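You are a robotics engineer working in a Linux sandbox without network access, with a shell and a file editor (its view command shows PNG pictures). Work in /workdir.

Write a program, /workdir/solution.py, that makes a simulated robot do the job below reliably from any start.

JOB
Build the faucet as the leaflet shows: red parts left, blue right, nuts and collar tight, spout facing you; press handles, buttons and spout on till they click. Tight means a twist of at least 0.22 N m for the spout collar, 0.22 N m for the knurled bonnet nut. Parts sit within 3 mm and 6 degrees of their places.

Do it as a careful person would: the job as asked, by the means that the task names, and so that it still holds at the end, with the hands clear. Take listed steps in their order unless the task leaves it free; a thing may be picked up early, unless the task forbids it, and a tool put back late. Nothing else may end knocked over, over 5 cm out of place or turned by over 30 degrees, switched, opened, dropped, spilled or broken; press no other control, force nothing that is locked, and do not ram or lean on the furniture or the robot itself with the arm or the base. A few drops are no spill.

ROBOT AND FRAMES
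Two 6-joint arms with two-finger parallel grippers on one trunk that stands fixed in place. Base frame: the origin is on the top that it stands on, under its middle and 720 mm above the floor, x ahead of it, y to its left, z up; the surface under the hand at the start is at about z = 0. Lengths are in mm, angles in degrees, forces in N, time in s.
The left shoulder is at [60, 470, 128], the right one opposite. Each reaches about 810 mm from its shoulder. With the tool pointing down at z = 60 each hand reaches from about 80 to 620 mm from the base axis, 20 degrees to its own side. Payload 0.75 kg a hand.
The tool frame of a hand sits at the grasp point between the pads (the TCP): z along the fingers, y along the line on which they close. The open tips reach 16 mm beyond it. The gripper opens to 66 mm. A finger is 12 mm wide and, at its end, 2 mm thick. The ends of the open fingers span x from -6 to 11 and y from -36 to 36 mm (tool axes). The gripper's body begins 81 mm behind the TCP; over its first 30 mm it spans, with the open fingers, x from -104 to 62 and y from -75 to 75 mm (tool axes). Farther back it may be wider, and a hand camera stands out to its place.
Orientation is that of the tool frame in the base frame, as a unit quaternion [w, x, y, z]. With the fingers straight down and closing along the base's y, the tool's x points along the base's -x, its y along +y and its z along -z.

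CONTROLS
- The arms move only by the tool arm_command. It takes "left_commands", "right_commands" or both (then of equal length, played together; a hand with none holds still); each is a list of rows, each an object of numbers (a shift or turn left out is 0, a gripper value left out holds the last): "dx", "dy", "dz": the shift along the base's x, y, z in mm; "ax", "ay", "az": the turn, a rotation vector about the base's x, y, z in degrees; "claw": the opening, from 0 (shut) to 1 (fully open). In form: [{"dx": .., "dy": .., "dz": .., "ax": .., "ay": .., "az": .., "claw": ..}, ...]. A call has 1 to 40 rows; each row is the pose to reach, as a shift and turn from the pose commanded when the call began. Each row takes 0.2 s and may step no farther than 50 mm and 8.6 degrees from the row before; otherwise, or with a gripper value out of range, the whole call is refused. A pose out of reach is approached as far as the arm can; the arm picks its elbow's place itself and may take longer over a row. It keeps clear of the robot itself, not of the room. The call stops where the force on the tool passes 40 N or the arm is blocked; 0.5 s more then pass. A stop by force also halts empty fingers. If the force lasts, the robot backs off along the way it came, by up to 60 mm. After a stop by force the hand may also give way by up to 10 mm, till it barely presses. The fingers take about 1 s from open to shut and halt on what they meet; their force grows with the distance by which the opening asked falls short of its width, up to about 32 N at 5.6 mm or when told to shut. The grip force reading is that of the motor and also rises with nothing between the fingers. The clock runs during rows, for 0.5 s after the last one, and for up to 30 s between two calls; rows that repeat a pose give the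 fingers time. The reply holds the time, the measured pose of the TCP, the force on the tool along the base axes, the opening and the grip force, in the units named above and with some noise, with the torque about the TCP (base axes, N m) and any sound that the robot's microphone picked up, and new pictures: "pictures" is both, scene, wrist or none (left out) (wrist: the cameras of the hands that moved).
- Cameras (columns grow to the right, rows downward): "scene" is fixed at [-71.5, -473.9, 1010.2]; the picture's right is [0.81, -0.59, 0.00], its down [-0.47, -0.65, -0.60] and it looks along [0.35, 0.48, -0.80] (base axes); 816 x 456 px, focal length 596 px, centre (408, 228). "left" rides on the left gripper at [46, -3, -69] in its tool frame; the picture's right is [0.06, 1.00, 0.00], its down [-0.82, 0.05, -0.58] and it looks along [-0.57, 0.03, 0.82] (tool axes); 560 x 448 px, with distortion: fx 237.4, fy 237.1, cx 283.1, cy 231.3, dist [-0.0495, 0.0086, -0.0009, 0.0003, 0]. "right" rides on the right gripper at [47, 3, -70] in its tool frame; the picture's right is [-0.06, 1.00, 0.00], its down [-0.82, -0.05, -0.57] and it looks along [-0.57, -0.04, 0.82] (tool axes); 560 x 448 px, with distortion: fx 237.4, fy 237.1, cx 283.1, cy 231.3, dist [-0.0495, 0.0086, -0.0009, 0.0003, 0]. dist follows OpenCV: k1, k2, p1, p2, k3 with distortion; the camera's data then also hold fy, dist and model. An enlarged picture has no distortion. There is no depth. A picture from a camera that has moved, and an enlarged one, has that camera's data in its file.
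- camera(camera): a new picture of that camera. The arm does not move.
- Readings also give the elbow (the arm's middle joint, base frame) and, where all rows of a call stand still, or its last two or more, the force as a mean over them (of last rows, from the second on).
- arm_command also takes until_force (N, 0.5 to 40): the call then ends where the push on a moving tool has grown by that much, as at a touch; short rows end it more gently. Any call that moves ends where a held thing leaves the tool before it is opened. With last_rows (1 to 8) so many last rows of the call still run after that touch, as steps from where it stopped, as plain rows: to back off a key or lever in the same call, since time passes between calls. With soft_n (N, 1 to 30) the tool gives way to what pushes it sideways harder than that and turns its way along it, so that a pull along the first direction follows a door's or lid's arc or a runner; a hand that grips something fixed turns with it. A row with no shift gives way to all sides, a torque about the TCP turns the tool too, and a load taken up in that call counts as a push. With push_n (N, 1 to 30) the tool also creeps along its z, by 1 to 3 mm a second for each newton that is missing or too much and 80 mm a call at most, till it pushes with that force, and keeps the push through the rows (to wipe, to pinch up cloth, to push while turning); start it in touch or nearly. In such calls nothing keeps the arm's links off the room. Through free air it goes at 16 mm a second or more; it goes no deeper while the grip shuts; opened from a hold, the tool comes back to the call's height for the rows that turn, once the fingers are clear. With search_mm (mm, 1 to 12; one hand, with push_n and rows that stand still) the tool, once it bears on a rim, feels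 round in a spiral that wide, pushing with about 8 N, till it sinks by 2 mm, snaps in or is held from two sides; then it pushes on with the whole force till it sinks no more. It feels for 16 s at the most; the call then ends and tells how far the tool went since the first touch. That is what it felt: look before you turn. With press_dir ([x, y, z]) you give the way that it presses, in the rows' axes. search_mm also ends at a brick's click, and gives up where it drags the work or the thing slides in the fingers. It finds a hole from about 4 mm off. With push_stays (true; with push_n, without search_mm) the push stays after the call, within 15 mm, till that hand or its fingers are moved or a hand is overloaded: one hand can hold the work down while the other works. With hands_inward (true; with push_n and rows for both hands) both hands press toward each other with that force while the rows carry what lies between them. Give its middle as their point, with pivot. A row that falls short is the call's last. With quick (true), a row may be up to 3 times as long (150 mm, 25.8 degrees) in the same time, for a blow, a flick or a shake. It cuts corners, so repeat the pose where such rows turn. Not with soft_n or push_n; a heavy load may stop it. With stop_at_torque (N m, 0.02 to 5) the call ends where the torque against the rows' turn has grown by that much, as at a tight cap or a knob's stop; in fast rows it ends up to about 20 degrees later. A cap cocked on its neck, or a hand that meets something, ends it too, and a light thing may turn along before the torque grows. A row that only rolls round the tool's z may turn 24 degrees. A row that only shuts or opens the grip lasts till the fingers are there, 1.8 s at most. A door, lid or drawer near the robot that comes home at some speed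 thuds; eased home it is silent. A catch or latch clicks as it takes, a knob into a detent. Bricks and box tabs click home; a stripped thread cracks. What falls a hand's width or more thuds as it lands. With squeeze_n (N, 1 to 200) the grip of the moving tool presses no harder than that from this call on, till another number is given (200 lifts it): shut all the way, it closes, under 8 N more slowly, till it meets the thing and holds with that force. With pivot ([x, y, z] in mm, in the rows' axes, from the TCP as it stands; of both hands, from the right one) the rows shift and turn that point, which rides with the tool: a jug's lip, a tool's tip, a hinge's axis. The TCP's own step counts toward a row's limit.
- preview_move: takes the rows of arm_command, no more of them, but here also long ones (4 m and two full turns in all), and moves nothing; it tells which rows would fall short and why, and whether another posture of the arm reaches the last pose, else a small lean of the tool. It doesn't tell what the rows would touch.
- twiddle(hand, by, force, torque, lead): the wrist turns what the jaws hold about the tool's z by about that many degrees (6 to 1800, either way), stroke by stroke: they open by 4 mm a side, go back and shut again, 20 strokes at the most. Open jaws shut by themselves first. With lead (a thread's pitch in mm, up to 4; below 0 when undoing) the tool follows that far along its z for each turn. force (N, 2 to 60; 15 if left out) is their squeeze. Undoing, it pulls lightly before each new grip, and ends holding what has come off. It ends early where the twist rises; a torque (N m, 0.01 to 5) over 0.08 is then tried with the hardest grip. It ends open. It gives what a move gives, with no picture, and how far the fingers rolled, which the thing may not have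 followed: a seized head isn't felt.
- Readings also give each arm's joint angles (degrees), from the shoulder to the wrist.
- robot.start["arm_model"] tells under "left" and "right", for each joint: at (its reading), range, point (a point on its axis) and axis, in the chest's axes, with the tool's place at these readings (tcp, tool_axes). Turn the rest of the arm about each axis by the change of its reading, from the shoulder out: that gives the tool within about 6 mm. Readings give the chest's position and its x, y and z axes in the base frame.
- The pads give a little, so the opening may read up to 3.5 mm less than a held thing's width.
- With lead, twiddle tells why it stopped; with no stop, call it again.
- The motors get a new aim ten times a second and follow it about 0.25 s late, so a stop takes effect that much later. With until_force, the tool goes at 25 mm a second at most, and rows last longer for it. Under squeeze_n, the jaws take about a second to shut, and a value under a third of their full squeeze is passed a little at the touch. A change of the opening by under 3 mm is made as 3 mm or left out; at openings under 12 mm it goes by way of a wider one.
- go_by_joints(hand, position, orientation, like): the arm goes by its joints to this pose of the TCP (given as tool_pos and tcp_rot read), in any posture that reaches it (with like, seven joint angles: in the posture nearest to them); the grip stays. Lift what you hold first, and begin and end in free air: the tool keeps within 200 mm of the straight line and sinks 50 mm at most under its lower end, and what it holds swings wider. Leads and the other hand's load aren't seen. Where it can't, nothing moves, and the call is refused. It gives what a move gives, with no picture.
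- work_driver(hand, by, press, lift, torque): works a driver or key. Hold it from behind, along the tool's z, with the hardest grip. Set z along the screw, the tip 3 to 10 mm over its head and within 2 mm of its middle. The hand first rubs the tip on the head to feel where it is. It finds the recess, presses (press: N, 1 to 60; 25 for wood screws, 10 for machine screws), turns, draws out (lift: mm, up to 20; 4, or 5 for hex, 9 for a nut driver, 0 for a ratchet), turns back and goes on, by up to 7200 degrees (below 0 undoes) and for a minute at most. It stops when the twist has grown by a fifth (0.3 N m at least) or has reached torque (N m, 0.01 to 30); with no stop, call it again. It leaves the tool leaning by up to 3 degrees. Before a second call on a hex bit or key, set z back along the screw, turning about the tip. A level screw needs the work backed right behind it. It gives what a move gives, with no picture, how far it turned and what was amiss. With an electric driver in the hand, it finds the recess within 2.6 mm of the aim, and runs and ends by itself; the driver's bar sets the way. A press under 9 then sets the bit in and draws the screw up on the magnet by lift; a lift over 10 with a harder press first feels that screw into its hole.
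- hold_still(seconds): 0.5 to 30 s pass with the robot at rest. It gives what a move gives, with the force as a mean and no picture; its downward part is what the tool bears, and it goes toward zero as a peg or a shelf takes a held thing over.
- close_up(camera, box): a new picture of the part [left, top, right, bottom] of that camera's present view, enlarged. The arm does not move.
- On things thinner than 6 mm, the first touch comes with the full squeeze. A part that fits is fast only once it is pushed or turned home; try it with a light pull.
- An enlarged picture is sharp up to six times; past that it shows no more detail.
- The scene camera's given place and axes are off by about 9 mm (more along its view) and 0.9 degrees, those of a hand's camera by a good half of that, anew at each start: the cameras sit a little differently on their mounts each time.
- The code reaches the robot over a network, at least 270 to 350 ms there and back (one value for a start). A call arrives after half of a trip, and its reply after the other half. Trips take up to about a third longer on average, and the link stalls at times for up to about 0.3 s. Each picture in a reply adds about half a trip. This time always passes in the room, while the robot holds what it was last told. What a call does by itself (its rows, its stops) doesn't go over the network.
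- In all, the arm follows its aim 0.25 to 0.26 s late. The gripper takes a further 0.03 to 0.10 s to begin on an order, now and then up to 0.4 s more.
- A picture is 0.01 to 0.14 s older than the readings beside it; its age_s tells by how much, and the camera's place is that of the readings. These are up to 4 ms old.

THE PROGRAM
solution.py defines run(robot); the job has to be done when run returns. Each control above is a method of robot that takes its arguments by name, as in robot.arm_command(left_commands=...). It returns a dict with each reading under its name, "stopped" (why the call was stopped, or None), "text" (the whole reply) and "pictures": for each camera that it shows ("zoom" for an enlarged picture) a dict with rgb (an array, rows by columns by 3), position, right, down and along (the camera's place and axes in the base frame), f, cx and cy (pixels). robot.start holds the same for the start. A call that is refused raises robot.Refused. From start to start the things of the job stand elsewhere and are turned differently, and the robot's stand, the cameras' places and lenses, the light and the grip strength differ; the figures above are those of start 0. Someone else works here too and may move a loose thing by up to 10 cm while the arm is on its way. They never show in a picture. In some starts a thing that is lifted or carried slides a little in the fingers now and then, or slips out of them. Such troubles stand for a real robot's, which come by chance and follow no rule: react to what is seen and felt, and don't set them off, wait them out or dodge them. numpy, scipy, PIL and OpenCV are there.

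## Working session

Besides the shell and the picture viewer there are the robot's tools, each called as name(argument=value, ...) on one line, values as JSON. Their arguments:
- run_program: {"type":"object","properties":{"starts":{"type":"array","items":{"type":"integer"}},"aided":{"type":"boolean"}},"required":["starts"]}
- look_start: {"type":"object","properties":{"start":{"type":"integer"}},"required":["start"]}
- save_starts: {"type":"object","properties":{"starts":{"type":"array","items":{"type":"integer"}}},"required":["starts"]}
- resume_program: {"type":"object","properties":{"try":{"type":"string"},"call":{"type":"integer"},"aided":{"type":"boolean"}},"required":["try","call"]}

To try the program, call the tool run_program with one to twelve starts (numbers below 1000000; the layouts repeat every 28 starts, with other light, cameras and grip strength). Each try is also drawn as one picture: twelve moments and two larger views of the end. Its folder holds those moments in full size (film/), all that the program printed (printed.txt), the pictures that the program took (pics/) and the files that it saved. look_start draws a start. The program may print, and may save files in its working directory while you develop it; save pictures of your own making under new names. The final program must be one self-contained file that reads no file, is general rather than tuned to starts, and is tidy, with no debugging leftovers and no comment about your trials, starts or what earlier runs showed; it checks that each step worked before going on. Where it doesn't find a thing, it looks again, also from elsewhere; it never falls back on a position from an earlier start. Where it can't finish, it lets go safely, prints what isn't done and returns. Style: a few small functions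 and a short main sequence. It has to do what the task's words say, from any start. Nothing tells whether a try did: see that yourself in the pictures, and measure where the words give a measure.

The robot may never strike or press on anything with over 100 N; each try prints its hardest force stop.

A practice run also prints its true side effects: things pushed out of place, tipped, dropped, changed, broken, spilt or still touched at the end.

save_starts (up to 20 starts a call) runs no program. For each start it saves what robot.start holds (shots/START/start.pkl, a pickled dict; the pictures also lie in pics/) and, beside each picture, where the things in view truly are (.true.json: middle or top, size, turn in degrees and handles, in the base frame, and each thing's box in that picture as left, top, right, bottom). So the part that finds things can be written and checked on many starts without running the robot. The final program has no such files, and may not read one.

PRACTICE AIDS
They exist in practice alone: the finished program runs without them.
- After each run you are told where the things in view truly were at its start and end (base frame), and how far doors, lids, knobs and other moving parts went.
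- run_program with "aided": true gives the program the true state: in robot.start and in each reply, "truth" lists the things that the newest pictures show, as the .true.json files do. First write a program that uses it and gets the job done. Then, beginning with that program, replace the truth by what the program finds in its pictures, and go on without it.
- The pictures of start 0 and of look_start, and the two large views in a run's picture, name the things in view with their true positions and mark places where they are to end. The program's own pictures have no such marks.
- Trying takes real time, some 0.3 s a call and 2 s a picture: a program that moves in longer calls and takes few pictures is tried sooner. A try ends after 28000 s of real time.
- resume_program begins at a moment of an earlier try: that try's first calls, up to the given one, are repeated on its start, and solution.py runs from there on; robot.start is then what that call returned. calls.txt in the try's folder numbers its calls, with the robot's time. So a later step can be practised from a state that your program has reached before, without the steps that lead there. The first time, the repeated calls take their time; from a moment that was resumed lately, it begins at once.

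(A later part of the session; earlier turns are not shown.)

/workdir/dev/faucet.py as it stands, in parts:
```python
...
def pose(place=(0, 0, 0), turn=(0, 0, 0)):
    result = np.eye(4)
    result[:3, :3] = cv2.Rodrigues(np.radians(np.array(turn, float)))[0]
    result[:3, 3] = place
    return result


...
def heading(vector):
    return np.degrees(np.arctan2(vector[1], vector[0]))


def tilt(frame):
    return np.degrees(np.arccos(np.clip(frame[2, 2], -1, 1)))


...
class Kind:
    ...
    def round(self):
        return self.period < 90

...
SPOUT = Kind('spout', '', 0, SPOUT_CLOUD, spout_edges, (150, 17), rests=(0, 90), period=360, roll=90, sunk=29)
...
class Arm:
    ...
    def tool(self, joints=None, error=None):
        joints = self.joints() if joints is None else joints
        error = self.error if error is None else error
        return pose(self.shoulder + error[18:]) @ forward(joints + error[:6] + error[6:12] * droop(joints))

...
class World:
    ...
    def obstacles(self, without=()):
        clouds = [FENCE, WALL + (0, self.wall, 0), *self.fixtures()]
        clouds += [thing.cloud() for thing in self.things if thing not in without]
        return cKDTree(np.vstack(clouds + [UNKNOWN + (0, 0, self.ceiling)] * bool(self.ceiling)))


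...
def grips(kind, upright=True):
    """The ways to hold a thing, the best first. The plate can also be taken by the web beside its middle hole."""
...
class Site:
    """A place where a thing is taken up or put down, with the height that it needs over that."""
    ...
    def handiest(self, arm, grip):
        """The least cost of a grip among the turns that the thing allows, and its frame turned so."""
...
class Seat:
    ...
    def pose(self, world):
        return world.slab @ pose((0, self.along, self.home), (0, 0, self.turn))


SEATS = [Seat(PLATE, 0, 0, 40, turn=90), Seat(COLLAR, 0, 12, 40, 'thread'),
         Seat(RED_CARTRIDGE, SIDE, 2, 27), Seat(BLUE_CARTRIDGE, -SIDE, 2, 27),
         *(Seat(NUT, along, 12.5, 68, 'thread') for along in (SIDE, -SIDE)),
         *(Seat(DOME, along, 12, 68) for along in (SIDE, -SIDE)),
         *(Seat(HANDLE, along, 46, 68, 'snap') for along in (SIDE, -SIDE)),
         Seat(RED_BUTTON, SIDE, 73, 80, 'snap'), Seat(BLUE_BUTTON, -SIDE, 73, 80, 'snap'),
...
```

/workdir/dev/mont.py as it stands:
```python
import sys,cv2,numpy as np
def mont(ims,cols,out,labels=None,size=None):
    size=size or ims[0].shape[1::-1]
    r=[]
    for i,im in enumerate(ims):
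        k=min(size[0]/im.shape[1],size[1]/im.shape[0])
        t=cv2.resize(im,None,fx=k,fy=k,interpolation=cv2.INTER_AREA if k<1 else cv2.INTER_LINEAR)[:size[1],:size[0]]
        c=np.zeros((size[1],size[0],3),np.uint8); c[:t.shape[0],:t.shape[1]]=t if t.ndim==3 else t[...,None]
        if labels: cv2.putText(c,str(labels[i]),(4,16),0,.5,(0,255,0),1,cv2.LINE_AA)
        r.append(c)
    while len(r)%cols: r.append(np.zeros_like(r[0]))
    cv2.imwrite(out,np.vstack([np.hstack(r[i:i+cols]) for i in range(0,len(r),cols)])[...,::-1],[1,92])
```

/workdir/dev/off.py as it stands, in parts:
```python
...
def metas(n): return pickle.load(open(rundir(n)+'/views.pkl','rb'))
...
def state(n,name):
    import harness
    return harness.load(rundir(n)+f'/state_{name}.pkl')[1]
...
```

```bash
cd /workdir; cat > /tmp/a.py <<'E'
from off import *
from showplan import show
w=state('44:151','surveyed'); M=metas('44:151')
f=[f for m in M for f in m.get('fits',[]) if f[0]=='spout' and tilt(f[2])>60 and f[3]>0.4][-1]
t=[t for t in w.things if t.kind is SPOUT][0]; t.pose=f[2]; print(t.pose,w.slab[:3,3],w.wall)
ob=w.obstacles([t]); S=Site(ob,SPOUT,t.pose,57); G=Site(ob,SPOUT,SEATS[-1].pose(w),57)
for site in (S,G):
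  for arm in w.arms:
    c=sorted((site.handiest(arm,g)[0]+g.cost,i) for i,g in enumerate(grips(SPOUT,False)) if np.sign(g.tool[1,2])==-np.sign(t.pose[2,1]))[:4]
    print(arm.side,[(round(a,1),round(180-tilt(grips(SPOUT,False)[i].tool)),round(heading(grips(SPOUT,False)[i].pads[:,0]))) for a,i in c])
E
dev/py /tmp/a.py
```

```text
[[  -0.8    -0.02    0.6   437.96]
 [  -0.6     0.03   -0.8  -419.65]
 [  -0.01   -1.     -0.03   16.56]
 [   0.      0.      0.      1.  ]] [ 241.85 -189.59   50.  ] -905
left [(np.float64(inf), 40, 60), (np.float64(inf), 40, 75), (np.float64(inf), 40, 90), (np.float64(inf), 52, 60)]
right [(np.float64(1.1), 78, 90), (np.float64(1.6), 64, 90), (np.float64(2.1), 70, -90), (np.float64(3.6), 78, 90)]
left [(np.float64(1.7), 52, 105), (np.float64(1.8), 64, 90), (np.float64(2.3), 70, -90), (np.float64(2.4), 70, -60)]
right [(np.float64(inf), 40, 60), (np.float64(inf), 40, 75), (np.float64(inf), 40, 90), (np.float64(inf), 52, 60)]
```

```bash
cd /workdir; ls; ls dev dev/src; wc -l dev/src/*; cat dev/mk; cat dev/build.py
```

```text
dev
out
pics
runs
shots
solution.py
start0
dev:
__pycache__
ba0.py
ba1.py
body_drop.py
body_drop2.py
body_full.py
build.py
cal0.py
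cal1.py
dims.py
dims2.py
ed.py
ev.py
faucet.py
fing.py
fing2.py
fing3.py
fits.py
h2.py
harness.py
idev.py
idpic.py
idset.py
idshow.py
inhand.py
inhand2.py
kin0.py
kin1.py
kin2.py
layouts.py
lg
lib0.py
lowstat.py
mk
mont.py
off.py
p20.py
plans.py
play.py
prof.py
py
run_find.py
run_head.py
run_mech.py
sheet.py
showplan.py
slack.py
slack2.py
slips.py
src
src_v1
src_v2
src_v3
src_v4
src_v5
src_v6
src_v7
src_v8
stiff.py
stub.py
t1.py
t2.py
t3.py
tab.py
tune.py

dev/src:
a_geo.py
b_view.py
c_parts.py
d_arm.py
e_world.py
f_calib.py
g_find.py
h_plan.py
i_handle.py
j_build.py
  112 dev/src/a_geo.py
  217 dev/src/b_view.py
  180 dev/src/c_parts.py
  230 dev/src/d_arm.py
  113 dev/src/e_world.py
   71 dev/src/f_calib.py
  204 dev/src/g_find.py
  158 dev/src/h_plan.py
  210 dev/src/i_handle.py
  233 dev/src/j_build.py
 1728 total
#!/bin/bash
cd /workdir; python3 dev/build.py; cat dev/run_head.py dev/run_mech.py dev/run_find.py /tmp/body.py > solution.py; python3 -c "import sys; sys.path.insert(0,'dev'); import solution"
import glob
def source(): return ''.join(open(f).read() for f in sorted(glob.glob('/workdir/dev/src/*.py')))
if __name__=='__main__': open('/workdir/dev/faucet.py','w').write(source())
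```

```bash
cd /workdir; cat dev/src/c_parts* dev/src/j_build*
```

```text
# ---------------------------------------------------------------- the things

SLAB_HEIGHT, SIDE = 50, 100
SLAB_EDGES = np.vstack([
    frame_of(-46, SIDE, 8.35, 20.35, RED, 3), frame_of(-46, -SIDE, 8.35, 20.35, BLUE, 3),
    ring(10.8, 27, -YELLOW, y=SIDE), ring(8.85, 40, -YELLOW), ring(10.8, 27, -YELLOW, y=-SIDE)])
LABELS = np.vstack([box((-55, y - 21, -1), (-37, y + 21, 0)) for y in (-SIDE, SIDE)])
SLAB_RIM = frame_of(0, 0, 59.5, 169.2, COOL, 9)
SLAB_RIM[:, 9:] = np.cross(UP, SLAB_RIM[:, 3:6])
SLAB_CLOUD = np.vstack([box((-60, -170, -30), (60, 170, 0), 5), tube(15, 0, 40)]
                       + [box((-80, y - 20, -SLAB_HEIGHT), (80, y + 20, -29), 5) for y in (-140, 140)]
                       + [tube(15, 0, 27) + (0, y, 0) for y in (-SIDE, SIDE)])


def slab_edges(eye):
    return np.vstack([SLAB_EDGES, SLAB_RIM])


def plate_edges(eye):
    """The plate's x axis points to its square end."""
    round_end = ring(27.4, 12, CHROME, x=-107, count=72)[20:53]
    corners = ring(11.4, 12, CHROME, x=123, y=16, count=40)[1:10], ring(11.4, 12, CHROME, x=123, y=-16, count=40)[31:]
    sides = [line((-105 * s, -27.4 * s, 12), (105 * s, -27.4 * s, 12), CHROME, 24) for s in (1, -1)]
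    holes = [ring(15.7, 12, -CHROME, x=x, count=24) for x in (-SIDE, 0, SIDE)]
    return np.vstack([round_end, *corners, *sides, *holes, line((134.4, -15, 12), (134.4, 15, 12), CHROME, 6)])


COLLAR_EDGES = Lathe((14.7, 0), (20.5, 0), (20.5, 28), (14.7, 28))
NUT_EDGES = Lathe((14.5, 0), (18.6, 0), (18.4, 19), (8.9, 19), (8.9, 14.6), (14.5, 14.6))
DOME_EDGES = Lathe((20.2, 0), (24.8, 0), (24.3, 20), (23.5, 24.5), (21.3, 28.5), (17.7, 31), (12, 32), (9.2, 32),
                   (9.2, 27.5), (15, 25), (20.2, 18))
CARTRIDGE_EDGES = Lathe((0, 0), (9.2, 0), (10.2, 1), (10.2, 25.8), (8.45, 25.8), (8.45, 39.4), (5.85, 39.4),
                        (5.85, 64.5), (4.75, 66), (0, 66), grooves=((10.2, 5), (10.2, 19)))
BUTTON_EDGES = Lathe((0, 0), (6, 0), (6, 7.4), (10.55, 7.4), (10.55, 15.8), (7, 17.5), (0, 18.5))
HUB_EDGES = Lathe((6.8, 0), (12.8, 0), (12.7, 33.4), (12.1, 34), (6.6, 34), (6.6, 26.6), (0, 26.6), (0, 21), (6.8, 21))
SPOKE_EDGES = Lathe((0, 10), (4.2, 10), (4.2, 21), (5.9, 23.5), (5.9, 26.5), (4.6, 28.8), (0, 29.1))
SPOKES = [about('z', angle) @ pose((0, 0, 26), (0, 90, 0)) for angle in (0, 90, 180, 270)]


def handle_edges(eye):
    hub, spokes = HUB_EDGES(eye), np.vstack([placed(SPOKE_EDGES, spoke)(eye) for spoke in SPOKES])[::2]
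    for spoke in SPOKES:
        hub = hub[~SPOKE_EDGES.hides(carry(inv(spoke), hub[:, :3]), carry(inv(spoke), eye))]
    return np.vstack([hub, spokes[~HUB_EDGES.hides(spokes[:, :3], eye)]])


def spout_axis(step):
    """The middle line of the spout, from the top of its sleeve to its outlet, which lies toward x."""
    arc, riser = np.arange(0, np.pi + 0.15, step / 55), np.arange(78, 154, step)
    x, z = np.r_[0 * riser, 55 - 55 * np.cos(arc)], np.r_[riser, 154.5 + 55 * np.sin(arc)]
    return np.c_[x, 0 * x, z]


SLEEVE_EDGES = Lathe((0, 29.5), (13.8, 29.5), (13.8, 69.5), (9, 79), (0, 79), upto=74)
OUTLET_EDGES = placed(Lathe((0, 0), (10.5, 0), (10.5, 16.5), (8.9, 16.5), (8.9, 30), (0, 30), upto=17), pose((110, 0, 126)))


def spout_edges(eye):
    rows, middle = np.vstack([SLEEVE_EDGES(eye), OUTLET_EDGES(eye), pipe(spout_axis(4), 8.9, eye)]), spout_axis(4) - eye
    sights = rows[:, :3] - eye
    along = unit(sights) @ middle.T
    behind = (norm(middle, axis=1) ** 2 - along ** 2 < 8 ** 2) & (along < norm(sights, axis=1, keepdims=True) - 10)
    return rows[~behind.any(1)]


def block_edges(eye):
    holes = [ring(radius, 22, -LIGHT, x, y, 12) for x, radius in ((-86, 10.5), (-23, 6)) for y in (-27.5, 27.5)]
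    return np.vstack([frame_of(-55.5, 0, 54, 49.5, LIGHT, 8, 22), frame_of(82, 0, 26, 49.5, LIGHT, 8, 39), *holes])


def leaflet_edges(eye):
    corners = (134, 210, 265), (0, 210, 0), (0, -210, 0), (134, -210, 265)
    return np.vstack([line(a, b, COOL, 30, (-1, 0, 0.5)) for a, b in zip(corners, corners[1:])])


@dataclass(eq=False)
class Kind:
    name: str
    colour: str
    mark: float             # height at which that shows
    cloud: np.ndarray
    edges: object
    grip: tuple = ()        # height for the middle of the pads, and the opening that is read there
    waists: tuple = ()      # the same for turning it over, each with the leans of the hand that it allows
    rests: tuple = (0,)     # leans of its axis at which it can rest
    offset: float = 3.5     # of its axis along the tool's x
    spins: tuple = (0,)     # turns of the hand about its axis that suit it
    period: int = 15        # the least turn about its axis that makes no difference
    roll: float = 0         # its turn about its axis when it lies
    sunk: float = 0         # how deep it stands in its holder

    @property
    def height(self):
        return self.cloud[:, 2].max()

    @property
    def round(self):
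        return self.period < 90

    def rest(self, frame):
        return min(self.rests, key=lambda lean: abs(lean - tilt(frame)))

    def leans(self, frame):
        """Whether it must be leaning on something, or lies too unevenly to tell."""
        return abs(tilt(frame) - self.rest(frame)) > 6 or self is SPOUT and self.rest(frame) > 0

    def middle(self, frame):
        """The point about which it turns on a level top."""
        return carry(frame, (0, 0, self.height / 2 * (self.rest(frame) > 0)))

    def resting(self, place, bearing=0, lean=0):
        """Its pose on a level top, with its middle over a place."""
        frame = about('z', bearing) @ about('y', lean) @ about('z', self.roll * (lean != 0))
        return pose(place - np.r_[self.middle(frame)[:2], carry(frame, self.cloud)[:, 2].min()]) @ frame


ASKEW = 35, 45, 55, 66, 78, 90, 102, 114, 125, 135, 157, 180


def cartridge(colour):
    return Kind(f'{colour} cartridge', colour, 14, np.vstack([tube(10, 0, 39), tube(6, 39, 66)]), CARTRIDGE_EDGES,
                (52, 10.5), [(19, 19.4, ASKEW), (50, 10.5, ASKEW)], (0, 90))


def button(colour):
    return Kind(f'{colour} button', colour, 14, np.vstack([tube(6, 0, 7), tube(10.5, 7, 18.5)]), BUTTON_EDGES,
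                (18.8, 19.3), [(11, 19.3, ASKEW)], (0, 90, 180))


PLATE = Kind('deck plate', 'grey', 12, box((-135, -28, 0), (135, 28, 12)), plate_edges, (11, 55.2), spins=(0, 180), period=360)
COLLAR = Kind('collar', 'grey', 26, tube(21, 0, 28), COLLAR_EDGES, (16, 40.3), [(14, 40.3, ASKEW)], (0, 90), 0)
NUT = Kind('nut', 'brass', 14, tube(19, 0, 19), NUT_EDGES, (13, 36.3), [(9.5, 36.3, ASKEW)], (0, 90, 180), 0)
DOME = Kind('dome', 'grey', 27, tube(24.5, 0, 32), DOME_EDGES, (12, 48.1), [(13, 48.1, ASKEW)], (0, 90, 180))
HANDLE_CLOUD = np.vstack([tube(12.5, 0, 34)] + [carry(spoke, tube(5.7, 16, 28)) for spoke in SPOKES])
HANDLE = Kind('handle', 'grey', 28, HANDLE_CLOUD, handle_edges, (30, 27.3),
              [(26, 30, (12, 24, 34, 45)), (8, 24.6, ASKEW[5:])], (0, 61.5, 180), 4, (45,), 90, 45)
RED_CARTRIDGE, BLUE_CARTRIDGE = cartridge('red'), cartridge('blue')
RED_BUTTON, BLUE_BUTTON = button('red'), button('blue')
SPOUT_CLOUD = np.vstack([tube(8, 0, 29), tube(14, 29, 72), tube(10.5, 126, 143) + (110, 0, 0)]
                        + [spout_axis(7) + 9 * side for side in np.r_[np.eye(3), -np.eye(3)]])
SPOUT = Kind('spout', '', 0, SPOUT_CLOUD, spout_edges, (150, 17), rests=(0, 90), period=360, roll=90, sunk=29)
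BLOCK_CLOUD = np.vstack([box((-110, -50, 0), (-2, 50, 22)), box((-2, -50, 0), (56, 50, 12)), box((56, -50, 0), (108, 50, 39))])
BLOCK = Kind('block', 'pale', 25, BLOCK_CLOUD, block_edges, period=360)
LEAFLET_CLOUD = np.array([(x + (134 - x) * z / 265, y, z) for x, y, z in grid((0, 193), range(-210, 211, 10), range(0, 271, 9))])
LEAFLET = Kind('leaflet', '', 0, LEAFLET_CLOUD, leaflet_edges)
SOCKET = pose((83, 0, 10), (0, 0, -90)) @ about('y', 2)
KIT = (BLOCK, PLATE, RED_CARTRIDGE, BLUE_CARTRIDGE, RED_BUTTON, BLUE_BUTTON, NUT, NUT, COLLAR, DOME, DOME, HANDLE, HANDLE)


@dataclass(eq=False)
class Thing:
    kind: Kind
    pose: np.ndarray
    share: float = 1        # of its edges that were seen when it was found
    fitted: bool = False
    clicked: bool = False
    turned: float = 0       # how far it has been screwed on

    def cloud(self):
        return carry(self.pose, self.kind.cloud)

    def in_hole(self):
        return self.kind.sunk and not self.kind.rest(self.pose)


def fit_thing(view, kind, frame, spread, origin=np.eye(4)):
    """Fits a thing's pose. The spread is along and about the axes of origin, which is given in the thing's frame."""
    fit = locate(view, placed(kind.edges, inv(origin)), frame @ origin, spread)
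    fit.pose = fit.pose @ inv(origin)
    return fit


def fit_resting(view, kind, frame, shift, rise=0.5):
    """Fits a thing that may have slid and turned on a level top."""
    lying = 0 < kind.rest(frame) < 180
    turn = shift * (3.5 if lying or kind is HANDLE else 0 if kind.round else 0.05 if kind is SPOUT else 0.4)
    spread = (shift, shift, shift / 2, shift, shift, shift) if kind.leans(frame) else (shift, shift, rise, 0.3, 0.3, turn)
    return fit_thing(view, kind, frame, spread, inv(frame) @ pose(kind.middle(frame)))


# ---------------------------------------------------------------- fitting the parts

TIGHT = 0.4                         # N m as read, which includes the wrist's friction
RUN_DOWN, RUN_TURN = 5.5, 1100      # how far a ring sinks along its thread, and turns for that
STROKE = 130                        # of the wrist, to either side
SHORT = {'loose': 0, 'thread': RUN_DOWN, 'snap': 3, 'lock': 3}      # how far over home a part comes to rest


@dataclass
class Seat:
    """Where a part goes. Heights are those of its foot over the slab."""
    kind: Kind
    along: float
    home: float
    entry: float            # where it first meets the work
    joint: str = 'loose'
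    turn: float = 0

    def pose(self, world):
        return world.slab @ pose((0, self.along, self.home), (0, 0, self.turn))


SEATS = [Seat(PLATE, 0, 0, 40, turn=90), Seat(COLLAR, 0, 12, 40, 'thread'),
         Seat(RED_CARTRIDGE, SIDE, 2, 27), Seat(BLUE_CARTRIDGE, -SIDE, 2, 27),
         *(Seat(NUT, along, 12.5, 68, 'thread') for along in (SIDE, -SIDE)),
         *(Seat(DOME, along, 12, 68) for along in (SIDE, -SIDE)),
         *(Seat(HANDLE, along, 46, 68, 'snap') for along in (SIDE, -SIDE)),
         Seat(RED_BUTTON, SIDE, 73, 80, 'snap'), Seat(BLUE_BUTTON, -SIDE, 73, 80, 'snap'),
         Seat(SPOUT, 0, 11, 40, 'lock', 180)]


def sight_on_seat(arm, kind, place, rise):
    """Fits a part to a new picture of its place. It may have caught on the way there, by up to a rise."""
    view, spin = arm.zoom(carry(place, kind.cloud), 22 + rise / 2), {15: 0, 90: 25, 360: 4}[kind.period]
    fits = [fit_thing(view, kind, place, (2, 2, 3, 3, 3, spin))]
    for height in np.arange(4, rise + 4, 8) if fits[0].share < 0.42 else ():
        fits.append(fit_thing(view, kind, raised(place, height), (2, 2, 3, 8, 8, spin)))
    return max(fits, key=lambda fit: fit.score)


def look_in_block(world):
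    """Finds the block anew, and the spout if that still stands in it."""
    world.things = [thing for thing in world.things if thing.kind is not BLOCK]
    search(world, [BLOCK], world.lost_at)
    for spout in [thing for thing in world.things if thing.kind is SPOUT]:
        try:
            sight_spout(world, spout)
        except Lost:
            world.things.remove(spout)


def choose(world, seat):
    """The loose part for a seat; of a pair, one that is on it already, or else the one on that side."""
    wanted, place = [seat.kind], seat.pose(world)
    if world.missing(wanted) and world.lost_at is not None and norm(world.lost_at[:2] - place[:2, 3]) < 60:
        arm = world.arms[int(place[1, 3] < 0)]
        travel(world, arm, viewpoint(world, arm, place[:3, 3], 200, 10), FULL_OPENING)
        fit = sight_on_seat(arm, seat.kind, place, seat.entry - seat.home)
        if fit.share > 0.45:
            world.add(Thing(seat.kind, fit.pose))
    if SPOUT in world.missing(wanted):
        look_in_block(world)
    if world.missing(wanted):
        search(world, wanted, world.lost_at)
    loose = [thing for thing in world.things if thing.kind is seat.kind and not thing.fitted]
    if not loose:
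        raise Trouble(f'the {seat.kind.name} was not found')
    return max(loose, key=lambda thing: (norm(difference(thing.pose, place)[:2]) < 25, thing.pose[1, 3] * seat.along))


def put_on(world, arm, entry, place, short):
    """Lets the load down from where it meets the work to its place. If it catches, that side of it swings up,
    and it is brought on again a little farther to that side."""
    for attempts_left in range(4 if arm.load.kind is SPOUT else 2, -1, -1):
        try:
            hover(world, arm, entry)
            return lower(arm, place, short)
        except Trouble:
            if not attempts_left or not arm.feels(arm.grip):
                raise
            shift = pose(np.clip(arm.load_pose()[:3, 2] * (-8, -8, 0), -1.5, 1.5))
            entry, place = shift @ entry, shift @ place


def press_home(arm):
    """Presses the load down, harder and harder, till it clicks."""
    for force in (12, 20, 28):
        if not arm.load.clicked and arm.feels(arm.grip):
            press(arm, force, 8)


def inspect(arm, thing, place, rise):
    """Looks whether a part sits at a place."""
    fit = sight_on_seat(arm, thing.kind, place, rise)
    if fit.share < 0.3:
        raise Lost(thing, 'is not on its seat')
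    off, thing.pose = difference(fit.pose, place), fit.pose
    if norm(off[:2]) > 4 or off[2] > 5 or norm(off[3:5]) > 6:
        raise Trouble(f'the {thing.kind.name} does not sit right')


def fit_part(world, seat):
    """Puts a part on its seat, and returns it."""
    thing, rise = choose(world, seat), seat.entry - seat.home
    move = fetch(world, thing, seat.pose(world), rise + LIFT)
    arm, place = move.arm, raised(move.goal, SHORT[seat.joint])
    put_on(world, arm, raised(move.goal, rise), place, 8 if seat.joint == 'loose' else 3)
    if seat.joint == 'snap':
        press_home(arm)
    thing.pose = place
    let_go(arm)
    if not thing.clicked and thing.kind is not SPOUT:
        inspect(arm, thing, place, rise)
    if seat.joint == 'snap' and not thing.clicked:
        raise Trouble(f'the {thing.kind.name} did not click')
    thing.pose, thing.fitted = move.goal if thing.clicked else place, True
    return thing


def nip(arm):
    """Turns a snug ring on in small steps with the hardest grip; true once the twist is high enough."""
    arm.set_opening(0, squeeze_n=HARDEST)
    for _ in range(14):
        arm.roll(5, rest=3)
        if arm.reading('moment')[2] > TIGHT:
            return True
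        if arm.joints()[5] > HIGHEST[5] - 5:
            break
    return False


def tighten(world, thing):
    """Runs a ring down its thread, stroke by stroke, till it is tight."""
    grip, site = grips(thing.kind)[0], Site(world.obstacles([thing]), thing.kind, thing.pose, 0)
    arm = min(world.arms, key=lambda arm: site.handiest(arm, grip)[0])
    thing.pose = site.handiest(arm, grip)[1]
    travel(world, arm, backed(thing.pose @ grip.tool, grip.depth + 25), grip.opening)
    approach(arm, thing, grip)
    for _ in range(12):
        start = arm.tool(np.r_[arm.joints_for(thing.pose @ grip.tool)[:5], -STROKE])
        arm.slide(backed(arm.tool(), 24))
        arm.settle(backed(start, 24), start, 2)
        arm.set_opening(0, squeeze_n=15)
        if not arm.feels(grip):
            raise Trouble(f'the {thing.kind.name} is not on its thread')
        snug = arm.roll(2 * STROKE, stop_at_torque=0.15)['stopped']
        before, thing.turned = thing.turned, thing.turned + arm.joints()[5] + STROKE
        thing.pose = raised(thing.pose, np.ptp(np.minimum([before, thing.turned], RUN_TURN)) * -RUN_DOWN / RUN_TURN)
        if snug and thing.turned < 0.7 * RUN_TURN:
            arm.roll(-35)
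        elif snug and nip(arm):
            return let_go(arm)
        arm.set_opening(grip.opening)
    raise Trouble(f'the {thing.kind.name} does not get tight')


def lock_spout(world, spout):
    """Swivels the spout on its shank till it faces the robot, and only then presses it home, since that locks it."""
    for _ in range(4):
        if spout.clicked:
            return
        sight_spout(world, spout)
        turn = wrap(heading(-world.slab[:, 0]) - heading(spout.pose[:, 0]))
        source, goal = (Site(world.obstacles([spout]), SPOUT, swivelled(spout.pose, angle), 0) for angle in (0, turn))
        move = best_move(world, source, [goal])
        if move.arm is None:
            break
        take(world, spout, move)
        if abs(turn) > 2.5:
            put_aside(world, move.arm, move.goal)
        else:
            press_home(move.arm)
            let_go(move.arm)
    if not spout.clicked:
        raise Trouble('the spout is not pressed home facing the robot')


# ---------------------------------------------------------------- the job

def free_hands(world):
    """Puts back a loose part that a hand still holds, opens the fingers and draws them clear."""
    for arm in world.arms:
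        if arm.load and not arm.feels(arm.grip):
            arm.load.pose = arm.load_pose()
            world.forget(arm.load)
        elif arm.load and not arm.load.fitted:
            put_back(world, arm)
        if arm.grip:
            let_go(arm)


def persist(world, step, *arguments):
    """Does a step. After a mishap it frees the hands and does the step again."""
    for arm in world.arms:
        arm.tried = []
    for attempts_left in range(11, -1, -1):
        try:
            free_hands(world)
            return step(world, *arguments)
        except MISHAPS as trouble:
            if isinstance(trouble, Lost):
                world.forget(trouble.thing)
            if not attempts_left:
                raise
            print(f'Trying again: {trouble}.')


def finish(world):
    for arm in world.arms:
        park(world, arm)


def build(world, seat):
    thing = persist(world, fit_part, seat)
    if seat.joint == 'thread':
        persist(world, tighten, thing)
    if seat.joint == 'lock':
        persist(world, lock_spout, thing)


def run(robot):
    world, to_do = World(robot), list(SEATS)
    try:
        persist(world, survey)
        while to_do:
            build(world, to_do[0])
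            to_do.pop(0)
    except MISHAPS as trouble:
        print(f'Giving up: {trouble}. Not done: {", ".join(seat.kind.name for seat in to_do)}.')
    with contextlib.suppress(*MISHAPS):
        persist(world, finish)
```

```bash
cd /workdir; cat dev/src/h_plan.py dev/src/i_handle.py
```

```text
# ---------------------------------------------------------------- planning grips

LIFT = 28       # how high a load is over a place when it moves sideways
RASH = 70       # the cost from which a move would hit something


@dataclass(eq=False)
class Grip:
    """The poses of tool and pads in a thing's frame, and how far the hand backs off to be clear of the thing."""
    tool: np.ndarray
    pads: np.ndarray
    depth: float
    width: float
    opening: float
    cost: float


@dataclass
class Move:
    cost: float
    arm: Arm = None
    grip: Grip = None
    source: np.ndarray = None
    goal: np.ndarray = None


def backed(tool, distance):
    return tool @ pose((0, 0, -distance))


def grip_on(kind, spin, lean, height, width, aside=0, spare=25, cost=0, shift=None):
    """A grip at a height on a thing. The shift leads from the middle of the contact to the TCP."""
    pads = pose((0, aside, height), (0, 0, spin))
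    tool = pads @ about('y', lean) @ DOWN @ pose(shift or (-kind.offset, 0, -8))
    depth = 45 if kind is SPOUT and lean else max(kind.height - height, 0) + 12
    return Grip(tool, pads, depth, width, min(width + spare, FULL_OPENING), cost)


def spout_grips(upright):
    """Grips from the side on the spout's riser that keep the hand off its bend."""
    bend, spins = cKDTree(SPOUT.cloud), range(60, 301, 15)
    for lean, spin, along, narrow in (grid((-30, -40, -52, -64), spins, [0], [0]) if upright else
                                      grid((-40, -52, -64, -78, -90, -110, 70, 90, 110), spins, (0, 16, 32, -22), (0, 1))):
        cost = (lean / 20) ** 2 if upright else abs(along) / 6 + 3 * narrow
        grip = grip_on(SPOUT, spin, lean, 112 + along, SPOUT.grip[1], 0, 25 - 12 * narrow, cost)
        finger = FINGER + (0, 21, 0)
        if all(clearance(bend, carry(backed(grip.tool, back), np.vstack([finger, finger * (1, -1, 1), HAND]))) > 9
               for back in (0, 20, 45)):
            yield grip


@functools.cache
def grips(kind, upright=True):
    """The ways to hold a thing, the best first. The plate can also be taken by the web beside its middle hole."""
    if kind.waists and not upright:
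        found = [grip_on(kind, kind.roll, sign * lean, height, width, 0, 25 - 12 * narrow,
                         min(abs(lean - 90), 180 - lean) / 15 + 2 * rank + 3 * narrow, (-4, 0, -13))
                 for rank, (height, width, leans) in enumerate(kind.waists)
                 for sign, lean, narrow in grid((1, -1), leans, (0, 1))]
    else:
        found = [grip_on(kind, spin, lean, *kind.grip, cost=abs(lean / 6) ** 1.5)
                 for spin, lean in grid(kind.spins, [0] if kind is SPOUT else (0, 12, -12, 24, -24, 34, -34))]
    if kind is SPOUT:
        found += spout_grips(upright)
    if kind is PLATE:
        found += [grip_on(kind, spin, lean, 11, 11.7, aside, 16, 3 - lean / 4)
                  for spin, lean, aside in grid((0, 180), (0, -12), (21.5, -21.5))]
    return sorted(found, key=lambda grip: grip.cost)


def awkwardness(arm, obstacles, tool, opening):
    """A cost for a pose of the hand. It is high near obstacles, near the arm's own foot, which the robot gives a
    wide berth, near poses already tried for this step, and with the wrist twisted."""
    points, joints = arm.body(tool, opening), arm.joints_for(tool)
    gaps = np.minimum(obstacles.query(points, distance_upper_bound=45)[0], points[:, 2] + 6)
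    gaps[2 * len(FINGER):] -= 9
    berth = norm(points - np.r_[arm.shoulder[:2], 20], axis=1).min()
    return ((3 * np.exp(-gaps / 2) + 0.01 * np.exp(-gaps / 12)).sum() + np.exp((128 - berth) / 5)
            + sum(3 for other in arm.tried if norm(difference(tool, other)) < 20)
            + abs(joints[3]) / 100 + (joints[5] / 200) ** 2)


class Site:
    """A place where a thing is taken up or put down, with the height that it needs over that."""

    def __init__(self, obstacles, kind, frame, lift):
        self.obstacles, self.kind, self.frame, self.lift = obstacles, kind, frame, lift

    @functools.cache
    def handiest(self, arm, grip):
        """The least cost of a grip among the turns that the thing allows, and its frame turned so."""
        best, turns = (np.inf, self.frame), [self.frame @ about('z', angle) for angle in range(0, 360, self.kind.period)]
        for turned in sorted(turns, key=lambda turned: abs(turned[2] @ grip.tool[:, 1])):
            tool = turned @ grip.tool
            tools, slant = (tool, backed(tool, grip.depth + 25), raised(tool, self.lift)), (7 * tool[2, 1]) ** 2
            if slant < min(best[0], 15) and tool[2, 2] < -0.3 and all(map(arm.reaches, tools)):
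                stretch = (55 / min(arm.joints_for(tool)[2] for tool in tools)) ** 6
                cost = slant + stretch + sum(awkwardness(arm, self.obstacles, tool, grip.opening) for tool in tools[:2])
                best = min(best, (cost + self.hidden(arm, tools[1]), turned), key=lambda option: option[0])
        return best

    def hidden(self, arm, tool):
        """A cost for whatever lies between the camera and a toppled thing."""
        if not self.kind.rest(self.frame):
            return 0
        sight = np.linspace(self.kind.middle(self.frame), (tool @ arm.mount())[:3, 3], 40)[4:]
        return 20 * np.exp(-clearance(self.obstacles, sight) / 5)


def best_move(world, source, goals, most=RASH):
    """The cheapest move from a site to any of some others. One on the spot must not wind the wrist past its end."""
    best = Move(most)
    for grip, arm, goal in itertools.product(grips(source.kind, not source.kind.rest(source.frame)), world.arms, goals):
        if grip.cost < best.cost and grip.cost + source.handiest(arm, grip)[0] < best.cost:
            (first, start), (second, end) = source.handiest(arm, grip), goal.handiest(arm, grip)
            wound = abs(arm.joints_for(end @ grip.tool) - arm.joints_for(start @ grip.tool)).max()
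            if wound < 170 or norm(end[:3, 3] - start[:3, 3]) > 1:
                best = min(best, Move(grip.cost + first + second, arm, grip, start, end), key=lambda move: move.cost)
    return best


def free_spots(obstacles, thing, lean):
    """Roomy sites on the table between the arms and near a thing. In its hole it can only be turned."""
    kind, spots, chosen = thing.kind, [], []
    if thing.in_hole():
        return [Site(obstacles, kind, swivelled(thing.pose, angle), 0) for angle in (60, -60, 90, -90, 120, -120)]
    bearings = range(0, 360, 45) if 0 < lean < 180 else range(0, kind.period, 15)
    for x, y, bearing in grid(range(120, 480, 20), range(-500, 501, 20), bearings):
        frame = kind.resting((x, y, 0), bearing, np.copysign(lean, thing.pose[2, 1]))
        room = clearance(obstacles, carry(frame, kind.cloud[::4]), 110 if kind.rest(thing.pose) else 45)
        if room > 12:
            spots.append((frame, room - np.hypot(x - 60, 470 + abs(y)) / 5, room - norm(frame[:3, 3] - thing.pose[:3, 3]) / 5))
    for merit, count in ((1, 5), (2, 7)) if not kind.rest(thing.pose) else ((1, 10), (2, 24)):
        for frame, *_ in sorted(spots, key=lambda spot: -spot[merit]):
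            if len(chosen) < count and all(norm(difference(frame, other)) > 50 for other in chosen):
                chosen.append(frame)
    return [Site(obstacles, kind, frame, LIFT) for frame in chosen]


def plan(world, thing, place, lift):
    """The next move of a thing, and whether that is to its place. Else it goes to a spot where it can be gripped
    better, or where it is set down a quarter turn nearer to upright."""
    obstacles, kind = world.obstacles([thing]), thing.kind
    source, lean = Site(obstacles, kind, thing.pose, LIFT + kind.sunk), kind.rest(thing.pose)
    final = kind is SPOUT or not lean
    goals = [Site(obstacles, kind, place, lift)] if final else free_spots(obstacles, thing, max(lean - 90, 0))
    best = direct = best_move(world, source, goals)
    detour = 1 if thing.in_hole() else 6
    for spot in free_spots(obstacles, thing, lean) if direct.cost > detour + 3 else ():
        later = detour + best_move(world, spot, goals, best.cost).cost
        move = best_move(world, source, [spot], best.cost - later)
        if move.arm:
            best, move.cost = move, move.cost + later
    if best.arm is None:
        raise Lost(thing, 'cannot be gripped where it seems to be')
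    return best, best is direct and final


# ---------------------------------------------------------------- picking and placing

HEAVY = 4.2     # N as read, which is more than the spout weighs


def look_at(arm, thing):
    return arm.zoom(thing.cloud(), 22)


def recognise(world, arm, thing):
    """Makes sure from near by that a small part is what it seemed from afar, and rests as it seemed to."""
    kind, view = thing.kind, look_at(arm, thing)
    foot = np.r_[kind.middle(thing.pose)[:2], thing.cloud()[:, 2].min()]
    tries = [(other, thing.pose if other is kind else pose(foot)) for other in dict.fromkeys(KIT)
             if other.colour == kind.colour and other.waists]
    found = identify(view, tries, 1)
    if not found:
        raise Lost(thing, 'is not where it was seen')
    if found.kind is not kind or abs(found.pose[:3, 2] - thing.pose[:3, 2]).max() > 0.3:
        world.forget(thing)
        world.add(found)
        raise Trouble(f'the {kind.name} is not what it seemed')


def approach(arm, thing, grip):
    """Brings the open fingers round a thing from just above it, looking at it on the way."""
    for shift in (6, 2, 2, 2):
        fit = fit_resting(look_at(arm, thing), thing.kind, thing.pose, shift)
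        if fit.share < 0.24:
            raise Lost(thing, 'is not where it was seen')
        thing.pose = fit.pose
        if shift < 6 and norm((inv(thing.pose @ grip.tool) @ arm.tool())[:2, 3]) < 2:
            break
        arm.settle(*(backed(thing.pose @ grip.tool, grip.depth + more) for more in (24, 0)))
    arm.grip = grip
    if not arm.slide(backed(thing.pose @ grip.tool, 5), 6)['stopped']:
        arm.slide(thing.pose @ grip.tool, 2)
    if norm(difference(arm.tool(), thing.pose @ grip.tool)[:3]) > 6:
        raise Trouble(f'the hand does not get to the {thing.kind.name}')


def feel_load(arm):
    arm.load.pose = arm.load_pose()
    if not arm.feels(arm.grip):
        raise Lost(arm.load, 'is not between the fingers')


def check_load(arm):
    """Makes sure that the load is still between the fingers, and measures how it has slid or swung there."""
    feel_load(arm)
    kind, view, pads = arm.load.kind, look_at(arm, arm.load), arm.grip.pads
    spread = 1.5, 0.7, 2, 0.2, 2, {15: 0, 90: 1.5, 360: 0.1}[kind.period]
    best = fit_thing(view, kind, arm.load_pose(), spread, pads)
    if best.share < 0.55:
        slips = [pose((0, 0, -slide)) for slide in (5, 10)] + [about('y', swing) for swing in (6, -6, 12, -12)]
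        frames = [arm.tool() @ inv(arm.grip.tool)] + [arm.load_pose() @ pads @ slip @ inv(pads) for slip in slips]
        other = max((fit_thing(view, kind, frame, spread, pads) for frame in frames), key=lambda fit: fit.score)
        best = other if other.score > 1.2 * best.score else best
    if best.share > 0.35:
        arm.hold = inv(arm.tool()) @ best.pose


def take(world, thing, move):
    arm, grip, thing.pose = move.arm, move.grip, move.source
    arm.tried += [move.source @ grip.tool, move.goal @ grip.tool]
    travel(world, arm, backed(thing.pose @ grip.tool, grip.depth + 25), grip.opening)
    if thing.kind.waists:
        recognise(world, arm, thing)
    approach(arm, thing, grip)
    arm.set_opening(0, squeeze_n=HARDEST)
    arm.load, arm.hold, arm.origin = thing, inv(arm.tool()) @ thing.pose, thing.pose
    arm.free_level = thing.pose[2, 3] + thing.kind.sunk + LIFT
    feel_load(arm)


def draw_out(arm):
    """Draws the spout out of its hole. It has to be upright for that, or it binds and takes the block along, which
    shows in its weight. The joints' friction cancels between a move up and one down."""
    upright, forces = pose(carry(arm.origin, (0, 0, 15)) - (0, 0, 15), (0, 0, heading(arm.origin[:, 0]))), []
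    for height in (0, 22, 11):
        arm.slide(raised(upright, height) @ inv(arm.hold), 2)
        forces.append(arm.reading('force')[2])
    if np.mean(forces[1:]) < -HEAVY:
        arm.slide(upright @ inv(arm.hold), 2)
        arm.load.pose = arm.origin
        let_go(arm)
        raise Trouble('the spout binds in its hole')
    arm.slide(raised(upright, SPOUT.sunk + 5) @ inv(arm.hold), 2)


def lift(arm):
    """Raises the load till it is seen to be free of what it stood on or in."""
    for _ in range(3):
        arm.slide(raised(arm.tool(), max(arm.free_level - arm.load_pose()[2, 3], 0)), 6)
        check_load(arm)
        if arm.load_pose()[2, 3] > arm.free_level - 14:
            break


def hover(world, arm, place):
    """Lifts the load and brings it to just over a place."""
    lift(arm)
    travel(world, arm, raised(place, LIFT) @ inv(arm.hold))
    arm.free_level = place[2, 3] + LIFT
    check_load(arm)
    arm.settle(*(raised(place, height) @ inv(arm.hold) for height in (25, 4)))
    feel_load(arm)


def press(arm, force, rows=3, **options):
    return arm.send([np.zeros(6)] * rows, push_n=force, press_dir=[0, 0, -1], **options)


def lower(arm, place, short=3):
    """Lets the load down to a place, or a little short of it, feeling for the way in wherever it meets something."""
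    def height():
        return arm.load_pose()[2, 3] - place[2, 3]

    searches = 0
    for _ in range(25):
        start = height()
        if start < 1 or arm.load.clicked or not arm.feels(arm.grip):
            return
        aim = max(start - 6, -1)
        arm.slide(raised(place, aim) @ inv(arm.hold), 2.5)
        if height() > max((start + aim) / 2, 1):
            start = height()
            press(arm, 5, 5)
            if height() > start - 1.5 and arm.feels(arm.grip):
                if searches:
                    check_load(arm)
                if height() < short:
                    return
                searches += 1
                if searches > 3 or tilt(arm.load_pose()) > 9:
                    break
                if press(arm, 8, search_mm=3 + searches)['stopped']:
                    place = pose(difference(arm.load_pose(), place)[:3] * (1, 1, 0)) @ place
    raise Trouble(f'the {arm.load.kind.name} does not go on')


def let_go(arm):
    """Eases off, opens the fingers and draws them back."""
    if arm.load and arm.feels(arm.grip):
        press(arm, 1)
    arm.set_opening(arm.grip.opening)
    start, depth, arm.load = arm.tool(), arm.grip.depth, None
    for distance in (8, depth + 5, depth + 25):
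        arm.slide(backed(start, distance), 6)
    arm.grip = None


def put_aside(world, arm, spot):
    """Sets the load down on the table, or turns the spout where it stands."""
    thing, kind = arm.load, arm.load.kind
    if thing.in_hole():
        turn = wrap(heading(spot[:, 0]) - heading(thing.pose[:, 0]))
        arm.follow([arm.joints_for(swivelled(arm.origin, angle) @ inv(arm.hold)) for angle in np.linspace(0, turn, 9)[1:]], 5)
        thing.pose = swivelled(arm.origin, turn)
    else:
        hover(world, arm, spot)
        press(arm, 2, 6)
        thing.pose = moved(spot, difference(arm.load_pose(), spot) * (1, 1, 0, 0, 0, 1))
        if kind is HANDLE and kind.leans(spot):
            thing.pose = kind.resting(kind.middle(thing.pose) * (1, 1, 0), heading(spot[:, 2]), kind.rest(spot))
    let_go(arm)


def put_back(world, arm):
    """Returns the load to where it was taken. Failing that, it is lowered till it rests on something."""
    try:
        hover(world, arm, raised(arm.origin, arm.load.kind.sunk))
        lower(arm, arm.origin)
        arm.load.pose = arm.origin
    except Trouble:
        for _ in range(4):
            feel_load(arm)
            press(arm, 2, 25)
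    let_go(arm)


def sight_spout(world, spout):
    """Finds which way the upright spout points, from where all of it can be seen."""
    arm = world.arms[int(spout.pose[1, 3] < 0)]
    travel(world, arm, viewpoint(world, arm, carry(spout.pose, (30, 0, 150)), 240, 25), FULL_OPENING)
    for angles in ([0], range(0, 360, 20)):
        frames = [swivelled(spout.pose, angle) for angle in angles]
        view = arm.zoom(np.vstack([carry(frame, SPOUT.cloud) for frame in frames]))
        fit = max((fit_thing(view, SPOUT, frame, (4, 4, 1.5, 0.7, 0.7, 7)) for frame in frames), key=lambda fit: fit.score)
        if fit.share > 0.45:
            spout.pose = fit.pose
            return
    raise Lost(spout, 'is not where it was seen')


def fetch(world, thing, place, lift):
    """Gets a thing into a hand that can put it at a place, by way of other spots if need be."""
    for _ in range(7):
        if thing.in_hole():
            sight_spout(world, thing)
        move, direct = plan(world, thing, place, lift)
        take(world, thing, move)
        if direct and thing.in_hole():
            draw_out(move.arm)
        if direct:
            return move
        put_aside(world, move.arm, move.goal)
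    raise Trouble(f'the {thing.kind.name} could not be brought within reach')
```

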